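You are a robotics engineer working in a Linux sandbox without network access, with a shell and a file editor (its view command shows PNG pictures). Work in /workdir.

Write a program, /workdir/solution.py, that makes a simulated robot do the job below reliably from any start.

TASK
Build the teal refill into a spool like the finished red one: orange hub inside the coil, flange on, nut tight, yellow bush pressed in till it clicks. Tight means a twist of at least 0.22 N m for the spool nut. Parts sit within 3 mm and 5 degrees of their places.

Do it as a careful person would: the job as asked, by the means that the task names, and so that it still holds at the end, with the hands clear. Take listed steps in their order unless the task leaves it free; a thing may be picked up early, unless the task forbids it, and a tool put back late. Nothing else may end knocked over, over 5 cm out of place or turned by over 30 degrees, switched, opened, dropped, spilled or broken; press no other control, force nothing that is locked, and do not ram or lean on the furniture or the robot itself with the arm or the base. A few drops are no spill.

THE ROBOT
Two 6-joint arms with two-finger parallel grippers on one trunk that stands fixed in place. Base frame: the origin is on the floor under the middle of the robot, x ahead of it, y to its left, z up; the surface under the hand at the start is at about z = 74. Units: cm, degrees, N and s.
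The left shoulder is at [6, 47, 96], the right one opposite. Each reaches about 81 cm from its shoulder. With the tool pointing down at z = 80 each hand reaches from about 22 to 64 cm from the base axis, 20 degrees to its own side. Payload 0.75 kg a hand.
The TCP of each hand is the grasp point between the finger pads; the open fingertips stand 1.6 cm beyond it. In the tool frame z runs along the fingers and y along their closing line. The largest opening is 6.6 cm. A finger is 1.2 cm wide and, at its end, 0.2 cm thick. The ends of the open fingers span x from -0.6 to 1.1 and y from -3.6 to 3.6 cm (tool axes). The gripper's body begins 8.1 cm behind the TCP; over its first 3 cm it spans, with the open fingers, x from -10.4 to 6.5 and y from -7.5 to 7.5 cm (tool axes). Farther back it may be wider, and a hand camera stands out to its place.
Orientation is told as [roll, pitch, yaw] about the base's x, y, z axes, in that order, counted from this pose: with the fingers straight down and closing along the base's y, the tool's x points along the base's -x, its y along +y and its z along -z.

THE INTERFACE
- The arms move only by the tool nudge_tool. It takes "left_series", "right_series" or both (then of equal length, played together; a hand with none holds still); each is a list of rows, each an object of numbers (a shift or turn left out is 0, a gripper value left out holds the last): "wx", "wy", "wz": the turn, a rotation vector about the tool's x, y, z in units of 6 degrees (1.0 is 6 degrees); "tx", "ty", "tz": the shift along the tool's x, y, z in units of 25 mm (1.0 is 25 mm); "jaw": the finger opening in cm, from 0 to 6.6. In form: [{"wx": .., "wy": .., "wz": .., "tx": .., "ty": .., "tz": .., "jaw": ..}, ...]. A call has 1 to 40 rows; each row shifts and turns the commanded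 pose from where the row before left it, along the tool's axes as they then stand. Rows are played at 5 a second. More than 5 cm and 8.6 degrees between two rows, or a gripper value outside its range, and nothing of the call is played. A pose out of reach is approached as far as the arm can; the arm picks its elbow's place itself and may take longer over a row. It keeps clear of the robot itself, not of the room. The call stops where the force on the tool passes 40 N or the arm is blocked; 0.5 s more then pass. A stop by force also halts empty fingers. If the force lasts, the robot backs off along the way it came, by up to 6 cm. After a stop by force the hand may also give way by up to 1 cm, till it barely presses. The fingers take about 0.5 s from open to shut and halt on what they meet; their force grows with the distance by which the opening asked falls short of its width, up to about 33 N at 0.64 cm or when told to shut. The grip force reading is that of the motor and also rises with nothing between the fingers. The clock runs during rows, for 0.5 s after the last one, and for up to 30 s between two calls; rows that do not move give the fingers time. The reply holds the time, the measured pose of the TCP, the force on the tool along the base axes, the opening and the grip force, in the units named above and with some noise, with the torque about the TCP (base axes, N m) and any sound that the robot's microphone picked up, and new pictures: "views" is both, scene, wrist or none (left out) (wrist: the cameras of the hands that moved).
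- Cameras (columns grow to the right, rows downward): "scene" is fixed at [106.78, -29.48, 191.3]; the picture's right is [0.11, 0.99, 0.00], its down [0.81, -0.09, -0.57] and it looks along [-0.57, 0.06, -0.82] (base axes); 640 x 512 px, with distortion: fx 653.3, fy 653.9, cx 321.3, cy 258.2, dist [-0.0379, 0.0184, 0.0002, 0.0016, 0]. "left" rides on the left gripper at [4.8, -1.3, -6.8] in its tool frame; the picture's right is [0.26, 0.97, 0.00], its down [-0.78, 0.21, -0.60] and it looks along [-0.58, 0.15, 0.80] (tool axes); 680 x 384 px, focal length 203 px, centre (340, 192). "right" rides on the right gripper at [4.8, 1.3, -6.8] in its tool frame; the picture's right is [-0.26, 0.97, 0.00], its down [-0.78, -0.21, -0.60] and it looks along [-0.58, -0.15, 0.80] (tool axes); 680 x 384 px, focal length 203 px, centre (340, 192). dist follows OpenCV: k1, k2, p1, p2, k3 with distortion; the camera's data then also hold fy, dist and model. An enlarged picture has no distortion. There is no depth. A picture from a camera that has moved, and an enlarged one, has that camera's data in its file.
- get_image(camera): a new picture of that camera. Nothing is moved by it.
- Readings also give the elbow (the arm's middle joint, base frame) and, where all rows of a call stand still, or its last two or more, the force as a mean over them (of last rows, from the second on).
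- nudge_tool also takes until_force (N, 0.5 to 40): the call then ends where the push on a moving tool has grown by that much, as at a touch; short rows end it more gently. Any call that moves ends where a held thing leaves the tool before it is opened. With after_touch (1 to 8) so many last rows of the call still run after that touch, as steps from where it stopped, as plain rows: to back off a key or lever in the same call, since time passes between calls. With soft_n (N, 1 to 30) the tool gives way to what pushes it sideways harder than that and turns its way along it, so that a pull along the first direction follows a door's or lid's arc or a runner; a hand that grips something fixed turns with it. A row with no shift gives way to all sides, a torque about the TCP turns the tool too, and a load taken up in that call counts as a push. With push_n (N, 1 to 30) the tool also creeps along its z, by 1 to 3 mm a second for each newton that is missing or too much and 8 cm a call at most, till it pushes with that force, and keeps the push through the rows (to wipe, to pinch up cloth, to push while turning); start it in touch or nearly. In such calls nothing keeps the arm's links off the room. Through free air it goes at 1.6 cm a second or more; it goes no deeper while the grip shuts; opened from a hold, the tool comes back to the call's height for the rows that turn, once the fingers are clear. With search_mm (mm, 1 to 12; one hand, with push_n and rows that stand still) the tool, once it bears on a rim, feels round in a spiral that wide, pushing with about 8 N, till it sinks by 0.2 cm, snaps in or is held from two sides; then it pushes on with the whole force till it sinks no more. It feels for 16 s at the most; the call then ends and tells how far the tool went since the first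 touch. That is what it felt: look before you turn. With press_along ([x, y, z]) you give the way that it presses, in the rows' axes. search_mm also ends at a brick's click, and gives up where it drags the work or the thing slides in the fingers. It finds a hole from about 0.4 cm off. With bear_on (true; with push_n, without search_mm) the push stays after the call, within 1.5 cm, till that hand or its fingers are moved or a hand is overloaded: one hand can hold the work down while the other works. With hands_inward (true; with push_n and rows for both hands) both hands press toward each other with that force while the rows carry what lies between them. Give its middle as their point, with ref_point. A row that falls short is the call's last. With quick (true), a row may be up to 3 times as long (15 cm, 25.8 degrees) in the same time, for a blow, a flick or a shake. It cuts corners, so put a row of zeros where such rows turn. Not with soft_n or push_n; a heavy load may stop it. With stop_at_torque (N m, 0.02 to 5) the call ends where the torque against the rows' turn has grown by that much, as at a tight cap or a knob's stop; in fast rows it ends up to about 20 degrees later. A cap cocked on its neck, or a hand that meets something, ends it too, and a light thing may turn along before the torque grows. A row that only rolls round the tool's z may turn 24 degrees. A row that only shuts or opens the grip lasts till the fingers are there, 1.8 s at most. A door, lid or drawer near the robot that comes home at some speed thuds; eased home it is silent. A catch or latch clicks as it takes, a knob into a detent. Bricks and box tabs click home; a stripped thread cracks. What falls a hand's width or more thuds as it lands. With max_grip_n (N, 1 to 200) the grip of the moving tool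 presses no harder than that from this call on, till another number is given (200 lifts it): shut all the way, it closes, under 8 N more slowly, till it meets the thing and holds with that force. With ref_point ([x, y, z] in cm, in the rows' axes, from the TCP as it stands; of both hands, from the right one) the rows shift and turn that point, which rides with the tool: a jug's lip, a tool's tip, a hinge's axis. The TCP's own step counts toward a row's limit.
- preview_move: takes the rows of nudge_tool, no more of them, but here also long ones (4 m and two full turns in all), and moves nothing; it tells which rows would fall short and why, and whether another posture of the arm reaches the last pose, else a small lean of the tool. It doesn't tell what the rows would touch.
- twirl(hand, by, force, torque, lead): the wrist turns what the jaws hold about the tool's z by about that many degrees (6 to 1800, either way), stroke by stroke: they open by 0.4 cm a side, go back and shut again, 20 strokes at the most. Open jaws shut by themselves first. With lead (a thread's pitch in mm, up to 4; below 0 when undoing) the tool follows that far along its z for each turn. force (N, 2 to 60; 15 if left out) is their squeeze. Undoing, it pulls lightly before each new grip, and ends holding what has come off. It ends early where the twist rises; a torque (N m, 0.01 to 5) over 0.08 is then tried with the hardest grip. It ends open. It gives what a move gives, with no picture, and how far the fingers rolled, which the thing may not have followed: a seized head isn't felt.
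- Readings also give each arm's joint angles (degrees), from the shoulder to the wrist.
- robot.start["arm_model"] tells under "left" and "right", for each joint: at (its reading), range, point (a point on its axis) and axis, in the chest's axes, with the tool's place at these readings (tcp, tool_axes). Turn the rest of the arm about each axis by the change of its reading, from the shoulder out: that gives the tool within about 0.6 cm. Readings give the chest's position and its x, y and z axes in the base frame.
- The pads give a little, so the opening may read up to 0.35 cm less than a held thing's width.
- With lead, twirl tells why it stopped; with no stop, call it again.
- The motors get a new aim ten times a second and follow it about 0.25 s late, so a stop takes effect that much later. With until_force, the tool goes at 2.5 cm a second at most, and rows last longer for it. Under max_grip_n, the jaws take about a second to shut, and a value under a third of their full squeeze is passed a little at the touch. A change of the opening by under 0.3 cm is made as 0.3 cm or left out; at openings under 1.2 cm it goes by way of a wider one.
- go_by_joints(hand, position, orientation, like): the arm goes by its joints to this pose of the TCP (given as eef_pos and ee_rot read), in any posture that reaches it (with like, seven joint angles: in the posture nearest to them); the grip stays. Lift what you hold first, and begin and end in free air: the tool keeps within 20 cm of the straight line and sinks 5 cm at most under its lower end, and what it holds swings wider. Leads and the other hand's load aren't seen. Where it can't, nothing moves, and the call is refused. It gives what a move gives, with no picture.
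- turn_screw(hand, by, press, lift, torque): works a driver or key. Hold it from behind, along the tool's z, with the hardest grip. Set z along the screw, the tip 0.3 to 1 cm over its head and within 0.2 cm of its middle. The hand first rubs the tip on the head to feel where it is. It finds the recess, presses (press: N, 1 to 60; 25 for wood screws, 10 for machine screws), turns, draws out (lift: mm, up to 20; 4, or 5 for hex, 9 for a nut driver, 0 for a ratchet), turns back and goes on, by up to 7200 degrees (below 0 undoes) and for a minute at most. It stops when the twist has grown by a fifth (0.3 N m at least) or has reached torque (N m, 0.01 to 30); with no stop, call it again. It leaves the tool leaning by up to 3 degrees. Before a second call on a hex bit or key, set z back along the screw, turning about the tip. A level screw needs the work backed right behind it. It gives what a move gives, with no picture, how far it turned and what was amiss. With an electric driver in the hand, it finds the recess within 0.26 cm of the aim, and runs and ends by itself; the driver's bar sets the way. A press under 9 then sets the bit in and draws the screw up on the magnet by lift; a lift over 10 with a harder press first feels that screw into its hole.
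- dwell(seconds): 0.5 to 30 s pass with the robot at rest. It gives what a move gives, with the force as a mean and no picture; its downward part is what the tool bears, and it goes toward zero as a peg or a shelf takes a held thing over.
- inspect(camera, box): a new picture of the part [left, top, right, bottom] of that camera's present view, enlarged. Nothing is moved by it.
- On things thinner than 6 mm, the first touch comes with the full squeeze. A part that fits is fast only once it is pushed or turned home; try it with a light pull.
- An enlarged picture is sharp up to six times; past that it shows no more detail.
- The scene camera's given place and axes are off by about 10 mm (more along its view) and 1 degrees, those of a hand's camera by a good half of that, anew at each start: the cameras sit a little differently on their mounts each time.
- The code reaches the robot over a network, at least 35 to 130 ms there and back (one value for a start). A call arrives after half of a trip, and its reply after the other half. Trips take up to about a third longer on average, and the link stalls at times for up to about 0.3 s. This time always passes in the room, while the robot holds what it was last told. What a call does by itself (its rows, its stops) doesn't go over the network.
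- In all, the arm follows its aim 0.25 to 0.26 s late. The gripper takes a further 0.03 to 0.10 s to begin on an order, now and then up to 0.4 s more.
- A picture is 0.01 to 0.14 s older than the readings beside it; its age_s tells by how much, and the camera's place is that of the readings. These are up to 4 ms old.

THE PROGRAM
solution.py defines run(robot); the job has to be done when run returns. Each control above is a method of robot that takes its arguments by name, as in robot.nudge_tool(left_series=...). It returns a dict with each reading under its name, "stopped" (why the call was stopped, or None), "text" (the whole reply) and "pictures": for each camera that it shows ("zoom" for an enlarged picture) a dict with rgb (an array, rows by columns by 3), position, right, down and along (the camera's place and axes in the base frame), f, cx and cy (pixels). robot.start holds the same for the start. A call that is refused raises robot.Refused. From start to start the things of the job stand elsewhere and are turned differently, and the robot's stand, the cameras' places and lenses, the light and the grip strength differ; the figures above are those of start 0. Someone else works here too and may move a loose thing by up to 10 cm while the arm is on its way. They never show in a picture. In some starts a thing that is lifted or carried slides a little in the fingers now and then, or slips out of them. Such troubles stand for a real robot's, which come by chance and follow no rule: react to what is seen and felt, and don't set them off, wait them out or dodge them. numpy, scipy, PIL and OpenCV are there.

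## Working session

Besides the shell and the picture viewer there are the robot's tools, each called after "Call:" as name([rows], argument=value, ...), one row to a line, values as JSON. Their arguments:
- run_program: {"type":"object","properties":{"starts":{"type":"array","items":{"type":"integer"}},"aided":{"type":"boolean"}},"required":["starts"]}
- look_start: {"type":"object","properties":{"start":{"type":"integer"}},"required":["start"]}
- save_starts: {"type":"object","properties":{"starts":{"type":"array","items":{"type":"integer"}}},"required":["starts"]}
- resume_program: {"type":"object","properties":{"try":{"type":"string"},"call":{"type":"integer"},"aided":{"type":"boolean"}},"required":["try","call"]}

Start 0 reads:
clock: 0.0
left_eef_pos: [27.83, 7.75, 108.29]
left_ee_rot: [0.8, 0.4, -0.2]
left_ft_force: [0.2, 0.1, -0.4]
left_ft_torque: [0.02, 0.02, -0.01]
left_finger_gap: 6.6
left_finger_force: 0.0
left_joint angles: [60.9, 20.1, 0.0, 58.1, 0.0, 102.7, 60.7]
left_elbow: [13.7, 33.1, 122.08]
right_eef_pos: [39.32, -32.4, 100.98]
right_ee_rot: [-0.3, 0.8, 0.1]
right_ft_force: [-0.3, 0.4, 0.5]
right_ft_torque: [-0.03, -0.03, -0.01]
right_finger_gap: 6.6
right_finger_force: 0.1
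right_joint angles: [23.7, 2.1, 0.0, 97.1, 0.1, 81.6, 23.5]
right_elbow: [12.49, -44.2, 125.79]
chest position: [0.01, 0.01, 96.0]
chest axes: [[1.0, 0.0, 0.0], [0.0, 1.0, 0.0], [0.0, 0.0, 1.0]]
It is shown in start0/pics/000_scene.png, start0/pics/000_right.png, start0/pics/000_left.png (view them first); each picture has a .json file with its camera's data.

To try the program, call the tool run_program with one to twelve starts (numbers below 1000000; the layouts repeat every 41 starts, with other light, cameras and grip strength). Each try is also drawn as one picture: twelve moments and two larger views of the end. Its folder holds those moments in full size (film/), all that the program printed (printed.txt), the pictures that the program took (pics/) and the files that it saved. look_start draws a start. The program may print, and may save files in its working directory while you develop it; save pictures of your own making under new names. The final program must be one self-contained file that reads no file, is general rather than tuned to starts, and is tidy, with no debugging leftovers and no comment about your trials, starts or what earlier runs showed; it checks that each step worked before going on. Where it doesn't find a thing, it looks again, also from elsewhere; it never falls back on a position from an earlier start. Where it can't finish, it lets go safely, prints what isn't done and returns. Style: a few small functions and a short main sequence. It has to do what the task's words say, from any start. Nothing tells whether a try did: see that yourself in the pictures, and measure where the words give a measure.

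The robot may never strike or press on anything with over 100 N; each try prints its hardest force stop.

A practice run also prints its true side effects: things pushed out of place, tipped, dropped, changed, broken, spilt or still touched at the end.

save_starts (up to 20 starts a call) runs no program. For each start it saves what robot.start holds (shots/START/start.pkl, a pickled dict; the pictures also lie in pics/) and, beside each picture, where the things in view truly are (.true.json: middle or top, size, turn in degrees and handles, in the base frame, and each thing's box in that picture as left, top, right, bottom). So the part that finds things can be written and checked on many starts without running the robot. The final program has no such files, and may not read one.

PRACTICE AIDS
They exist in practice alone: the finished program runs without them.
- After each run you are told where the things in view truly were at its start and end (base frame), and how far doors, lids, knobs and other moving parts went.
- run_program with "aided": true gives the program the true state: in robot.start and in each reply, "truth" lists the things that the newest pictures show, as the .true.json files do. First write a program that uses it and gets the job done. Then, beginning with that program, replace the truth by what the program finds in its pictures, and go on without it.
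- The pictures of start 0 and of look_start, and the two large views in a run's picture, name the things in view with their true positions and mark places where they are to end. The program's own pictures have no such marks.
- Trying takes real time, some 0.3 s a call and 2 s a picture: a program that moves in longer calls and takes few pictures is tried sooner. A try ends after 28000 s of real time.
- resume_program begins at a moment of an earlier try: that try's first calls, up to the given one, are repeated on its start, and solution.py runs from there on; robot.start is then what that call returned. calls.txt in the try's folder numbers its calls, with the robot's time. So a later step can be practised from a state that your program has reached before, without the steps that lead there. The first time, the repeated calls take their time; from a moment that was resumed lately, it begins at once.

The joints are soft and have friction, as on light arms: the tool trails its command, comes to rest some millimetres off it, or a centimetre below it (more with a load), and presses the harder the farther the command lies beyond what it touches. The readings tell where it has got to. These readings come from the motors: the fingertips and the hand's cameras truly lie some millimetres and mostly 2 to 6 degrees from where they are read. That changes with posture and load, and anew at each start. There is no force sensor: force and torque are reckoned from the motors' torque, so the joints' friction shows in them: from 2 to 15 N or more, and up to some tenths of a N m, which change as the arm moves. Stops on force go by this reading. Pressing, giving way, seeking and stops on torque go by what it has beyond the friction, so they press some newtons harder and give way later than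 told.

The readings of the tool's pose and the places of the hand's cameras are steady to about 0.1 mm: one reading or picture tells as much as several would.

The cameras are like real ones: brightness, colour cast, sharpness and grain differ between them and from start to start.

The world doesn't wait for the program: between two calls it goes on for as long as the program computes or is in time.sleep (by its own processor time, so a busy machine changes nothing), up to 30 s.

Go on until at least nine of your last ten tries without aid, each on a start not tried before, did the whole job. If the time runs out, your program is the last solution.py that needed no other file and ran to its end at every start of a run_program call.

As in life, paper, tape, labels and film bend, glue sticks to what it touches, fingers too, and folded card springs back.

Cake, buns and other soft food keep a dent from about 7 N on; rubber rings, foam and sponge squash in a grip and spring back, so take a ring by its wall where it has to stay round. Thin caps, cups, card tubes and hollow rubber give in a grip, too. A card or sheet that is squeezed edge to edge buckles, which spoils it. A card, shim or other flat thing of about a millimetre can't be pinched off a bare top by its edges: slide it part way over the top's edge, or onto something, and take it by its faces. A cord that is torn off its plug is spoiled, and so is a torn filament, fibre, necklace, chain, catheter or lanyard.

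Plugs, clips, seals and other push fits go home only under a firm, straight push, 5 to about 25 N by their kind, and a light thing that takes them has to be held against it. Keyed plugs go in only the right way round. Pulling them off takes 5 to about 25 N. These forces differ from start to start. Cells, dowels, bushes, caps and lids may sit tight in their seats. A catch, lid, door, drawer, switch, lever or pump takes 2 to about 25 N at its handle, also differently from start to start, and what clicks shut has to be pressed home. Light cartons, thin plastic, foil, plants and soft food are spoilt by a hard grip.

```bash
cd /workdir && ls -laR . | head -50 && cat start0/pics/*.json; nproc; free -g; python3 -c "import cv2, scipy, numpy; print(cv2.__version__, scipy.__version__, numpy.__version__)"; pip list 2>/dev/null
```

```text
.:
total 16
drwxr-xr-x  4 agent agent 4096 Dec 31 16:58 .
drwxr-xr-x 22 root  root  4096 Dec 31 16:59 ..
drwxr-xr-x  2 agent agent 4096 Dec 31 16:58 pics
drwxr-xr-x  3 agent agent 4096 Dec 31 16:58 start0

./pics:
total 8
drwxr-xr-x 2 agent agent 4096 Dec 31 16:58 .
drwxr-xr-x 4 agent agent 4096 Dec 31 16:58 ..

./start0:
total 12
drwxr-xr-x 3 agent agent 4096 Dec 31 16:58 .
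drwxr-xr-x 4 agent agent 4096 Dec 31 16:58 ..
drwxr-xr-x 2 agent agent 4096 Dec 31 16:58 pics

./start0/pics:
total 1208
drwxr-xr-x 2 agent agent   4096 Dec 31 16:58 .
drwxr-xr-x 3 agent agent   4096 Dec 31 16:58 ..
-rw-r--r-- 1 agent agent    191 Jan  1  1970 000_left.json
-rw-r--r-- 1 agent agent 398224 Jan  1  1970 000_left.png
-rw-r--r-- 1 agent agent    197 Jan  1  1970 000_right.json
-rw-r--r-- 1 agent agent 340979 Jan  1  1970 000_right.png
-rw-r--r-- 1 agent agent    273 Jan  1  1970 000_scene.json
-rw-r--r-- 1 agent agent 467996 Jan  1  1970 000_scene.png
{"position": [23.06, 6.38, 114.9], "right": [-0.2537, 0.9671, 0.0154], "down": [0.78, 0.1951, 0.5946], "along": [0.572, 0.1629, -0.8039], "f": 203.3, "cx": 340.0, "cy": 192.0, "age_s": 0.093}{"position": [34.68, -31.12, 107.81], "right": [0.2531, 0.9674, -0.0081], "down": [0.7839, -0.2002, 0.5877], "along": [0.567, -0.1551, -0.809], "f": 203.3, "cx": 340.0, "cy": 192.0, "age_s": 0.094}{"position": [106.78, -29.48, 191.3], "right": [0.1054, 0.9944, 0.0], "down": [0.8136, -0.0862, -0.5749], "along": [-0.5717, 0.0606, -0.8182], "f": 653.3, "cx": 321.3, "cy": 258.2, "fy": 653.9, "dist": [-0.0379, 0.0184, 0.0002, 0.0016, 0], "model": "radial", "age_s": 0.09}2
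               total        used        free      shared  buff/cache   available
Mem:               3           0           3           0           0           3
Swap:              0           0           0
4.12.0 1.16.1 2.3.5
```

View /workdir/start0/pics/000_scene.png

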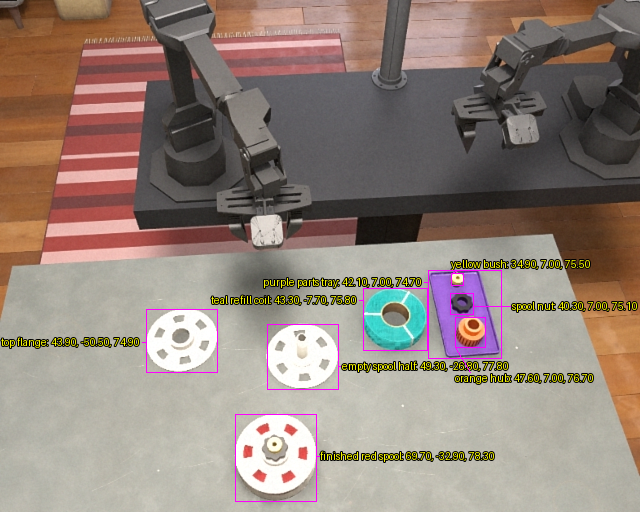

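View /workdir/start0/pics/000_left.png

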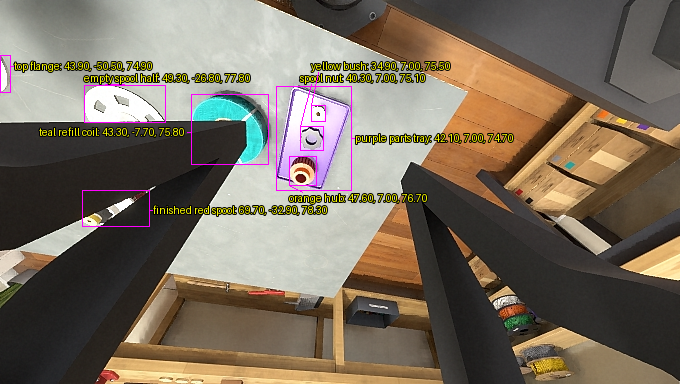

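View /workdir/start0/pics/000_right.png

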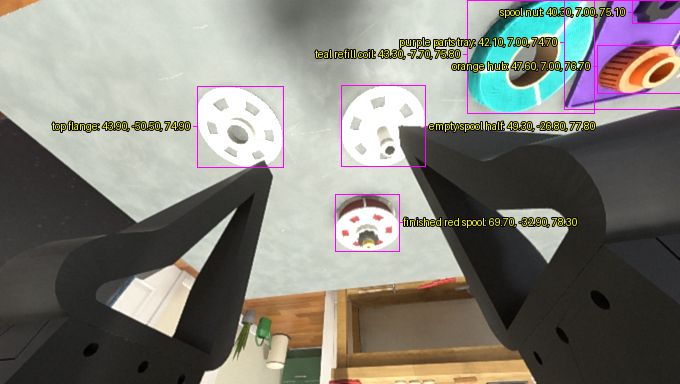

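Call:
save_starts(starts=[0,1,2,3,4,5,6,7,8,9,10,11,12,13,14,15,16,17,18,19])

```text
shots/0: start.pkl, pics/000_scene.true.json, pics/000_right.true.json, pics/000_left.true.json
shots/1: start.pkl, pics/000_scene.true.json, pics/000_right.true.json, pics/000_left.true.json
shots/2: start.pkl, pics/000_scene.true.json, pics/000_right.true.json, pics/000_left.true.json
shots/3: start.pkl, pics/000_scene.true.json, pics/000_right.true.json, pics/000_left.true.json
shots/4: start.pkl, pics/000_scene.true.json, pics/000_right.true.json, pics/000_left.true.json
shots/5: start.pkl, pics/000_scene.true.json, pics/000_right.true.json, pics/000_left.true.json
shots/6: start.pkl, pics/000_scene.true.json, pics/000_right.true.json, pics/000_left.true.json
shots/7: start.pkl, pics/000_scene.true.json, pics/000_right.true.json, pics/000_left.true.json
shots/8: start.pkl, pics/000_scene.true.json, pics/000_right.true.json, pics/000_left.true.json
shots/9: start.pkl, pics/000_scene.true.json, pics/000_right.true.json, pics/000_left.true.json
shots/10: start.pkl, pics/000_scene.true.json, pics/000_right.true.json, pics/000_left.true.json
shots/11: start.pkl, pics/000_scene.true.json, pics/000_right.true.json, pics/000_left.true.json
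shots/12: start.pkl, pics/000_scene.true.json, pics/000_right.true.json, pics/000_left.true.json
shots/13: start.pkl, pics/000_scene.true.json, pics/000_right.true.json, pics/000_left.true.json
shots/14: start.pkl, pics/000_scene.true.json, pics/000_right.true.json, pics/000_left.true.json
shots/15: start.pkl, pics/000_scene.true.json, pics/000_right.true.json, pics/000_left.true.json
shots/16: start.pkl, pics/000_scene.true.json, pics/000_right.true.json, pics/000_left.true.json
shots/17: start.pkl, pics/000_scene.true.json, pics/000_right.true.json, pics/000_left.true.json
shots/18: start.pkl, pics/000_scene.true.json, pics/000_right.true.json, pics/000_left.true.json
shots/19: start.pkl, pics/000_scene.true.json, pics/000_right.true.json, pics/000_left.true.json
```

```bash
cd /workdir && ls shots/0 shots/0/pics && cat shots/0/pics/000_scene.true.json && python3 -c "
import pickle
d=pickle.load(open('shots/0/start.pkl','rb'))
for k,v in d.items():
    if k=='pictures':
        for c,p in v.items():
            print(c,{kk:(vv.shape if hasattr(vv,'shape') and kk=='rgb' else vv) for kk,vv in p.items()})
    else: print(k,':',v)
"
```

```text
shots/0:
pics
start.pkl

shots/0/pics:
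000_left.json
000_left.png
000_left.true.json
000_right.json
000_right.png
000_right.true.json
000_scene.json
000_scene.png
000_scene.true.json
{"time_s": 0.0, "things": [{"name": "empty spool half", "centre": [49.3, -26.8, 77.8], "size": [14.0, 14.0, 7.6], "yaw": 91.0, "tilt": 0, "foot_top_z": [74.0, 81.6], "box": [267, 324, 338, 389]}, {"name": "teal refill coil", "centre": [43.3, -7.7, 75.8], "size": [12.4, 12.4, 3.6], "yaw": -95.0, "tilt": 0, "foot_top_z": [74.0, 77.6], "box": [363, 288, 427, 350]}, {"name": "orange hub", "centre": [47.6, 7.0, 76.7], "size": [5.2, 5.2, 4.6], "yaw": -90.0, "tilt": 0, "foot_top_z": [74.4, 79.0], "box": [455, 317, 485, 347]}, {"name": "top flange", "centre": [43.9, -50.5, 74.9], "size": [14.0, 14.0, 1.7], "yaw": -81.0, "tilt": 0, "foot_top_z": [74.0, 75.7], "box": [146, 309, 217, 372]}, {"name": "spool nut", "centre": [40.3, 7.0, 75.1], "size": [4.6, 4.6, 1.4], "yaw": -90.0, "tilt": 0, "foot_top_z": [74.4, 75.8], "box": [450, 293, 473, 314]}, {"name": "yellow bush", "centre": [34.9, 7.0, 75.5], "size": [2.5, 2.5, 2.0], "yaw": -90.0, "tilt": 0, "foot_top_z": [74.5, 76.5], "box": [451, 273, 463, 285]}, {"name": "purple parts tray", "centre": [42.1, 7.0, 74.7], "size": [11.0, 20.0, 1.5], "yaw": -90.0, "tilt": 0, "foot_top_z": [74.0, 75.5], "box": [428, 270, 501, 358]}, {"name": "finished red spool", "centre": [69.7, -32.9, 78.3], "size": [14.0, 14.0, 8.6], "yaw": -66.0, "tilt": 0, "foot_top_z": [74.0, 82.6], "box": [235, 414, 316, 501]}]}stopped : None
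text : clock: 0.0
left_eef_pos: [27.83, 7.75, 108.29]
left_ee_rot: [0.8, 0.4, -0.2]
left_ft_force: [0.2, 0.1, -0.4]
left_ft_torque: [0.02, 0.02, -0.01]
left_finger_gap: 6.6
left_finger_force: 0.0
left_joint angles: [60.9, 20.1, 0.0, 58.1, 0.0, 102.7, 60.7]
left_elbow: [13.7, 33.1, 122.08]
right_eef_pos: [39.32, -32.4, 100.98]
right_ee_rot: [-0.3, 0.8, 0.1]
right_ft_force: [-0.3, 0.4, 0.5]
right_ft_torque: [-0.03, -0.03, -0.01]
right_finger_gap: 6.6
right_finger_force: 0.1
right_joint angles: [23.7, 2.1, 0.0, 97.1, 0.1, 81.6, 23.5]
right_elbow: [12.49, -44.2, 125.79]
chest position: [0.01, 0.01, 96.0]
chest axes: [[1.0, 0.0, 0.0], [0.0, 1.0, 0.0], [0.0, 0.0, 1.0]]
clock : 0.0
left_eef_pos : [27.83, 7.75, 108.29]
left_ee_rot : [0.8, 0.4, -0.2]
left_ft_force : [0.2, 0.1, -0.4]
left_ft_torque : [0.02, 0.02, -0.01]
left_finger_gap : 6.6
left_finger_force : 0.0
left_joint angles : [60.9, 20.1, 0.0, 58.1, 0.0, 102.7, 60.7]
left_elbow : [13.7, 33.1, 122.08]
right_eef_pos : [39.32, -32.4, 100.98]
right_ee_rot : [-0.3, 0.8, 0.1]
right_ft_force : [-0.3, 0.4, 0.5]
right_ft_torque : [-0.03, -0.03, -0.01]
right_finger_gap : 6.6
right_finger_force : 0.1
right_joint angles : [23.7, 2.1, 0.0, 97.1, 0.1, 81.6, 23.5]
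right_elbow : [12.49, -44.2, 125.79]
chest position : [0.01, 0.01, 96.0]
chest axes : [[1.0, 0.0, 0.0], [0.0, 1.0, 0.0], [0.0, 0.0, 1.0]]
scene {'position': array([106.78, -29.48, 191.3 ]), 'right': array([0.1054, 0.9944, 0.    ]), 'down': array([ 0.8136, -0.0862, -0.5749]), 'along': array([-0.5717,  0.0606, -0.8182]), 'f': 653.3, 'cx': 321.3, 'cy': 258.2, 'fy': 653.9, 'dist': array([-0.0379,  0.0184,  0.0002,  0.0016,  0.    ]), 'model': 'radial', 'age_s': 0.09, 'rgb': (512, 640, 3)}
right {'position': array([ 34.68, -31.12, 107.81]), 'right': array([ 0.2531,  0.9674, -0.0081]), 'down': array([ 0.7839, -0.2002,  0.5877]), 'along': array([ 0.567 , -0.1551, -0.809 ]), 'f': 203.3, 'cx': 340.0, 'cy': 192.0, 'age_s': 0.094, 'rgb': (384, 680, 3)}
left {'position': array([ 23.06,   6.38, 114.9 ]), 'right': array([-0.2537,  0.9671,  0.0154]), 'down': array([0.78  , 0.1951, 0.5946]), 'along': array([ 0.572 ,  0.1629, -0.8039]), 'f': 203.3, 'cx': 340.0, 'cy': 192.0, 'age_s': 0.093, 'rgb': (384, 680, 3)}
arm_model : {'left': {'at': [60.91, 20.07, 0.0, 58.12, 0.0, 102.74, 60.69], 'range': [[-175.0, 175.0], [-104.0, 70.0], [0.0, 0.0], [2.0, 178.0], [-175.0, 175.0], [-105.0, 126.0], [-175.0, 175.0]], 'point': [[6.0, 47.0, -4.81], [6.0, 47.0, 0.0], [6.0, 47.0, 0.0], [13.73, 33.11, 26.13], [23.24, 16.01, 30.23], [28.0, 7.45, 32.27], [27.92, 7.6, 21.8]], 'axis': [[0.0, 0.0, -1.0], [0.8739, 0.4862, 0.0], [0.0, 0.0, 0.0], [0.8739, 0.4862, 0.0], [-0.4759, 0.8554, -0.2046], [0.8739, 0.4862, -0.0001], [0.008, -0.0142, 0.9999]], 'slides': [False, False, False, False, False, False, False], 'tcp': [27.85, 7.74, 12.3], 'tool_axes': [[-1.0, 0.003, 0.0072], [0.0031, 0.9999, 0.0141], [-0.0072, 0.0142, -0.9999]]}, 'right': {'at': [23.65, 2.14, 0.0, 97.08, 0.07, 81.64, 23.46], 'range': [[-175.0, 175.0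], [-104.0, 70.0], [0.0, 0.0], [2.0, 178.0], [-175.0, 175.0], [-105.0, 126.0], [-175.0, 175.0]], 'point': [[6.0, -47.0, -4.8], [6.0, -47.0, 0.0], [6.0, -47.0, 0.0], [12.48, -44.16, 29.76], [30.56, -36.24, 26.55], [39.6, -32.28, 24.95], [39.45, -32.34, 14.48]], 'axis': [[0.0, 0.0, 1.0], [-0.4012, 0.916, 0.0], [0.0, 0.0, 0.0], [-0.4012, 0.916, 0.0], [0.9042, 0.396, -0.1603], [-0.401, 0.9161, 0.0012], [-0.0143, -0.005, -0.9999]], 'slides': [False, False, False, False, False, False, False], 'tcp': [39.32, -32.38, 4.98], 'tool_axes': [[-0.9999, -0.0023, 0.0135], [-0.0023, 1.0, -0.0049], [-0.0135, -0.005, -0.9999]]}}
```

```bash
cd /workdir && mkdir -p dev && python3 -c "
import json,pickle,cv2,numpy as np
for s in range(20):
    t=json.load(open(f'shots/{s}/pics/000_scene.true.json'))
    d=pickle.load(open(f'shots/{s}/start.pkl','rb'))
    print(s,'L',d['left_eef_pos'],'R',d['right_eef_pos'],'cam',d['pictures']['scene']['position'],d['pictures']['scene']['f'], d['chest position'])
    for th in t['things']: print('    ',th['name'],th['centre'],th['size'],th['yaw'],th['foot_top_z'])
ims=[pickle.load(open(f'shots/{s}/start.pkl','rb'))['pictures']['scene']['rgb'] for s in range(20)]
for k in range(2):
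    sub=ims[k*9:k*9+9]
    m=np.vstack([np.hstack(sub[i*3:i*3+3]) for i in range(3)])
    cv2.imwrite(f'dev/m{k}.png',m[:,:,::-1])
" | head -120
```

```text
0 L [27.83, 7.75, 108.29] R [39.32, -32.4, 100.98] cam [106.78 -29.48 191.3 ] 653.3 [0.01, 0.01, 96.0]
     empty spool half [49.3, -26.8, 77.8] [14.0, 14.0, 7.6] 91.0 [74.0, 81.6]
     teal refill coil [43.3, -7.7, 75.8] [12.4, 12.4, 3.6] -95.0 [74.0, 77.6]
     orange hub [47.6, 7.0, 76.7] [5.2, 5.2, 4.6] -90.0 [74.4, 79.0]
     top flange [43.9, -50.5, 74.9] [14.0, 14.0, 1.7] -81.0 [74.0, 75.7]
     spool nut [40.3, 7.0, 75.1] [4.6, 4.6, 1.4] -90.0 [74.4, 75.8]
     yellow bush [34.9, 7.0, 75.5] [2.5, 2.5, 2.0] -90.0 [74.5, 76.5]
     purple parts tray [42.1, 7.0, 74.7] [11.0, 20.0, 1.5] -90.0 [74.0, 75.5]
     finished red spool [69.7, -32.9, 78.3] [14.0, 14.0, 8.6] -66.0 [74.0, 82.6]
1 L [34.5, 7.12, 100.71] R [35.07, -22.57, 106.45] cam [ 76.49 -83.75 142.67] 481.0 [0.01, -0.01, 96.0]
     empty spool half [47.5, -23.9, 77.8] [14.0, 14.0, 7.6] -85.0 [74.0, 81.6]
     teal refill coil [53.9, -6.6, 75.8] [12.4, 12.4, 3.6] -75.0 [74.0, 77.6]
     orange hub [53.2, 12.5, 76.7] [5.2, 5.2, 4.6] -81.0 [74.4, 79.0]
     top flange [48.5, -49.1, 74.9] [14.0, 14.0, 1.7] 71.0 [74.0, 75.7]
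     spool nut [46.0, 11.4, 75.1] [4.6, 4.6, 1.4] -81.0 [74.4, 75.8]
     yellow bush [40.6, 10.6, 75.5] [2.5, 2.5, 2.0] -81.0 [74.5, 76.5]
     purple parts tray [47.7, 11.7, 74.7] [11.0, 20.0, 1.5] -81.0 [74.0, 75.5]
2 L [34.74, 5.54, 96.55] R [36.05, -26.4, 108.31] cam [ 86.38  42.82 137.79] 586.6 [-0.0, -0.0, 96.01]
     empty spool half [53.5, -32.4, 77.8] [14.0, 14.0, 7.6] 97.0 [74.0, 81.6]
     teal refill coil [54.0, -7.7, 75.8] [12.4, 12.4, 3.6] 86.0 [74.0, 77.6]
     orange hub [58.4, 7.7, 76.7] [5.2, 5.2, 4.6] -84.0 [74.4, 79.0]
     top flange [60.2, -50.0, 74.9] [14.0, 14.0, 1.7] -81.0 [74.0, 75.7]
     spool nut [51.2, 7.0, 75.1] [4.6, 4.6, 1.4] -84.0 [74.4, 75.8]
     yellow bush [45.8, 6.4, 75.5] [2.5, 2.5, 2.0] -84.0 [74.5, 76.5]
     purple parts tray [52.9, 7.2, 74.7] [11.0, 20.0, 1.5] -84.0 [74.0, 75.5]
3 L [35.15, 0.18, 96.43] R [28.53, -35.14, 105.42] cam [ 96.89   1.52 147.26] 526.6 [-0.0, 0.02, 96.01]
     empty spool half [37.0, -37.8, 77.8] [14.0, 14.0, 7.6] 178.0 [74.0, 81.6]
     teal refill coil [44.0, -19.5, 75.8] [12.4, 12.4, 3.6] 41.0 [74.0, 77.6]
     orange hub [42.3, -2.5, 76.7] [5.2, 5.2, 4.6] -89.0 [74.4, 79.0]
     top flange [38.6, -61.7, 74.9] [14.0, 14.0, 1.7] -115.0 [74.0, 75.7]
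     spool nut [35.0, -2.7, 75.1] [4.6, 4.6, 1.4] -89.0 [74.4, 75.8]
     yellow bush [29.6, -2.9, 75.5] [2.5, 2.5, 2.0] -89.0 [74.5, 76.5]
     purple parts tray [36.8, -2.7, 74.7] [11.0, 20.0, 1.5] -89.0 [74.0, 75.5]
4 L [33.65, 10.51, 98.78] R [37.27, -18.72, 100.5] cam [107.79   9.72 148.19] 547.6 [0.01, 0.01, 96.01]
     empty spool half [50.0, -29.0, 77.8] [14.0, 14.0, 7.6] -113.0 [74.0, 81.6]
     teal refill coil [47.2, -3.8, 75.8] [12.4, 12.4, 3.6] 16.0 [74.0, 77.6]
     orange hub [57.9, 12.8, 76.7] [5.2, 5.2, 4.6] -86.0 [74.4, 79.0]
     top flange [57.2, -48.8, 74.9] [14.0, 14.0, 1.7] 97.0 [74.0, 75.7]
     spool nut [50.6, 12.3, 75.1] [4.6, 4.6, 1.4] -86.0 [74.4, 75.8]
     yellow bush [45.2, 12.0, 75.5] [2.5, 2.5, 2.0] -86.0 [74.5, 76.5]
     purple parts tray [52.4, 12.5, 74.7] [11.0, 20.0, 1.5] -86.0 [74.0, 75.5]
5 L [35.04, 3.48, 96.51] R [37.63, -27.46, 105.37] cam [ 96.66   3.77 154.43] 545.0 [0.01, -0.01, 96.01]
     empty spool half [49.2, -30.6, 77.8] [14.0, 14.0, 7.6] -29.0 [74.0, 81.6]
     teal refill coil [51.3, -11.3, 75.8] [12.4, 12.4, 3.6] -82.0 [74.0, 77.6]
     orange hub [48.1, 8.0, 76.7] [5.2, 5.2, 4.6] -78.0 [74.4, 79.0]
     top flange [48.7, -50.8, 74.9] [14.0, 14.0, 1.7] 22.0 [74.0, 75.7]
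     spool nut [41.0, 6.4, 75.1] [4.6, 4.6, 1.4] -78.0 [74.4, 75.8]
     yellow bush [35.7, 5.3, 75.5] [2.5, 2.5, 2.0] -78.0 [74.5, 76.5]
     purple parts tray [42.7, 6.8, 74.7] [11.0, 20.0, 1.5] -78.0 [74.0, 75.5]
     finished red spool [69.5, -36.7, 78.3] [14.0, 14.0, 8.6] -96.0 [74.0, 82.6]
6 L [34.94, 4.34, 99.02] R [32.62, -26.09, 103.48] cam [ 66.97  32.25 156.6 ] 584.1 [-0.01, -0.0, 96.0]
     empty spool half [47.0, -30.2, 77.8] [14.0, 14.0, 7.6] -88.0 [74.0, 81.6]
     teal refill coil [37.5, -9.8, 75.8] [12.4, 12.4, 3.6] 151.0 [74.0, 77.6]
     orange hub [48.2, 6.7, 76.7] [5.2, 5.2, 4.6] -87.0 [74.4, 79.0]
     top flange [49.7, -50.6, 74.9] [14.0, 14.0, 1.7] 126.0 [74.0, 75.7]
     spool nut [41.0, 6.4, 75.1] [4.6, 4.6, 1.4] -87.0 [74.4, 75.8]
     yellow bush [35.6, 6.1, 75.5] [2.5, 2.5, 2.0] -87.0 [74.5, 76.5]
     purple parts tray [42.8, 6.4, 74.7] [11.0, 20.0, 1.5] -87.0 [74.0, 75.5]
7 L [36.21, 20.67, 102.26] R [27.76, -7.88, 104.74] cam [ 88.29 -57.03 138.44] 537.3 [-0.01, -0.01, 96.01]
     empty spool half [49.9, -8.5, 77.8] [14.0, 14.0, 7.6] -85.0 [74.0, 81.6]
     teal refill coil [50.6, 11.1, 75.8] [12.4, 12.4, 3.6] 31.0 [74.0, 77.6]
     orange hub [58.8, 27.4, 76.7] [5.2, 5.2, 4.6] -88.0 [74.4, 79.0]
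     top flange [45.6, -27.6, 74.9] [14.0, 14.0, 1.7] -56.0 [74.0, 75.7]
     spool nut [51.5, 27.2, 75.1] [4.6, 4.6, 1.4] -88.0 [74.4, 75.8]
     yellow bush [46.1, 27.1, 75.5] [2.5, 2.5, 2.0] -88.0 [74.5, 76.5]
     purple parts tray [53.3, 27.3, 74.7] [11.0, 20.0, 1.5] -88.0 [74.0, 75.5]
8 L [34.66, 6.3, 101.06] R [38.34, -33.58, 99.96] cam [ 88.44 -44.51 159.16] 532.2 [0.01, -0.01, 96.0]
     empty spool half [43.4, -27.1, 77.8] [14.0, 14.0, 7.6] -173.0 [74.0, 81.6]
     teal refill coil [38.3, -7.7, 75.8] [12.4, 12.4, 3.6] -101.0 [74.0, 77.6]
     orange hub [48.2, 7.2, 76.7] [5.2, 5.2, 4.6] -89.0 [74.4, 79.0]
     top flange [46.1, -52.2, 74.9] [14.0, 14.0, 1.7] -1.0 [74.0, 75.7]
     spool nut [40.9, 7.1, 75.1] [4.6, 4.6, 1.4] -89.0 [74.4, 75.8]
     yellow bush [35.5, 7.0, 75.5] [2.5, 2.5, 2.0] -89.0 [74.5, 76.5]
     purple parts tray [42.7, 7.1, 74.7] [11.0, 20.0, 1.5] -89.0 [74.0, 75.5]
     finished red spool [66.3, -38.8, 78.3] [14.0, 14.0, 8.6] -81.0 [74.0, 82.6]
9 L [28.34, 5.34, 104.08] R [34.36, -23.79, 106.44] cam [ 82.84  27.19 147.28] 577.6 [-0.01, 0.0, 96.0]
     empty spool half [46.1, -28.0, 77.8] [14.0, 14.0, 7.6] -90.0 [74.0, 81.6]
     teal refill coil [51.3, -10.8, 75.8] [12.4, 12.4, 3.6] 132.0 [74.0, 77.6]
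     orange hub [48.1, 6.5, 76.7] [5.2, 5.2, 4.6] -96.0 [74.4, 79.0]
     top flange [42.9, -50.2, 74.9] [14.0, 14.0, 1.7] 171.0 [74.0, 75.7]
     spool nut [40.9, 7.3, 75.1] [4.6, 4.6, 1.4] -96.0 [74.4, 75.8]
     yellow bush [35.5, 7.8, 75.5] [2.5, 2.5, 2.0] -96.0 [74.5, 76.5]
     purple parts tray [42.7, 7.1, 74.7] [11.0, 20.0, 1.5] -96.0 [74.0, 75.5]
10 L [33.22, 11.94, 100.13] R [35.26, -22.28, 101.98] cam [ 85.44  34.46 148.88] 569.8 [0.01, 0.0, 95.99]
     empty spool half [58.8, -29.4, 77.8] [14.0, 14.0, 7.6] -179.0 [74.0, 81.6]
     teal refill coil [55.8, -2.4, 75.8] [12.4, 12.4, 3.6] 95.0 [74.0, 77.6]
     orange hub [58.1, 11.9, 76.7] [5.2, 5.2, 4.6] -94.0 [74.4, 79.0]
     top flange [54.2, -48.0, 74.9] [14.0, 14.0, 1.7] -32.0 [74.0, 75.7]
     spool nut [50.8, 12.4, 75.1] [4.6, 4.6, 1.4] -94.0 [74.4, 75.8]
     yellow bush [45.4, 12.8, 75.5] [2.5, 2.5, 2.0] -94.0 [74.5, 76.5]
     purple parts tray [52.6, 12.3, 74.7] [11.0, 20.0, 1.5] -94.0 [74.0, 75.5]
11 L [34.91, 4.35, 96.54] R [36.83, -29.56, 108.62] cam [ 90.54 -11.89 157.63] 562.7 [0.01, 0.0, 95.99]
     empty spool half [43.3, -27.5, 77.8] [14.0, 14.0, 7.6] -174.0 [74.0, 81.6]
     teal refill coil [40.0, -9.5, 75.8] [12.4, 12.4, 3.6] 151.0 [74.0, 77.6]
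     orange hub [47.6, 7.0, 76.7] [5.2, 5.2, 4.6] -90.0 [74.4, 79.0]
     top flange [36.8, -52.3, 74.9] [14.0, 14.0, 1.7] 37.0 [74.0, 75.7]
     spool nut [40.3, 7.0, 75.1] [4.6, 4.6, 1.4] -90.0 [74.4, 75.8]
     yellow bush [34.9, 7.0, 75.5] [2.5, 2.5, 2.0] -90.0 [74.5, 76.5]
     purple parts tray [42.1, 7.0, 74.7] [11.0, 20.0, 1.5] -90.0 [74.0, 75.5]
12 L [34.89, 4.91, 100.55] R [35.59, -29.02, 102.25] cam [ 84.2   38.92 136.55] 557.6 [-0.02, 0.01, 96.0]
     empty spool half [46.4, -32.2, 77.8] [14.0, 14.0, 7.6] -72.0 [74.0, 81.6]
     teal refill coil [43.6, -9.9, 75.8] [12.4, 12.4, 3.6] -50.0 [74.0, 77.6]
     orange hub [48.8, 7.2, 76.7] [5.2, 5.2, 4.6] -88.0 [74.4, 79.0]
     top flange [49.1, -52.2, 74.9] [14.0, 14.0, 1.7] 75.0 [74.0, 75.7]
     spool nut [41.5, 7.0, 75.1] [4.6, 4.6, 1.4] -88.0 [74.4, 75.8]
     yellow bush [36.1, 6.8, 75.5] [2.5, 2.5, 2.0] -88.0 [74.5, 76.5]
     purple parts tray [43.3, 7.0, 74.7] [11.0, 20.0, 1.5] -88.0 [74.0, 75.5]
     finished red spool [68.9, -37.9, 78.3] [14.0, 14.0, 8.6] -109.0 [74.0, 82.6]
13 L [34.63, 6.36, 96.57] R [33.01, -25.57, 105.63] cam [ 75.54  39.84 137.92] 606.1 [0.01, 0.01, 96.0]
     empty spool half [46.7, -32.3, 77.8] [14.0, 14.0, 7.6] 162.0 [74.0, 81.6]
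     teal refill coil [40.1, -11.4, 75.8] [12.4, 12.4, 3.6] 84.0 [74.0, 77.6]
     orange hub [47.8, 7.3, 76.7] [5.2, 5.2, 4.6] -82.0 [74.4, 79.0]
     top flange [37.9, -54.4, 74.9] [14.0, 14.0, 1.7] -124.0 [74.0, 75.7]
     spool nut [40.6, 6.4, 75.1] [4.6, 4.6, 1.4] -82.0 [74.4, 75.8]
     yellow bush [35.2, 5.6, 75.5] [2.5, 2.5, 2.0] -82.0 [74.5, 76.5]
     purple parts tray [42.3, 6.6, 74.7] [11.0, 20.0, 1.5] -82.0 [74.0, 75.5]
14 L [34.41, 7.55, 96.47] R [35.74, -21.57, 106.1] cam [ 70.64  22.98 158.86] 616.3 [0.0, -0.0, 96.01]
     empty spool half [56.1, -23.0, 77.8] [14.0, 14.0, 7.6] -90.0 [74.0, 81.6]
     teal refill coil [52.8, -5.7, 75.8] [12.4, 12.4, 3.6] -146.0 [74.0, 77.6]
     orange hub [59.6, 11.1, 76.7] [5.2, 5.2, 4.6] -94.0 [74.4, 79.0]
```

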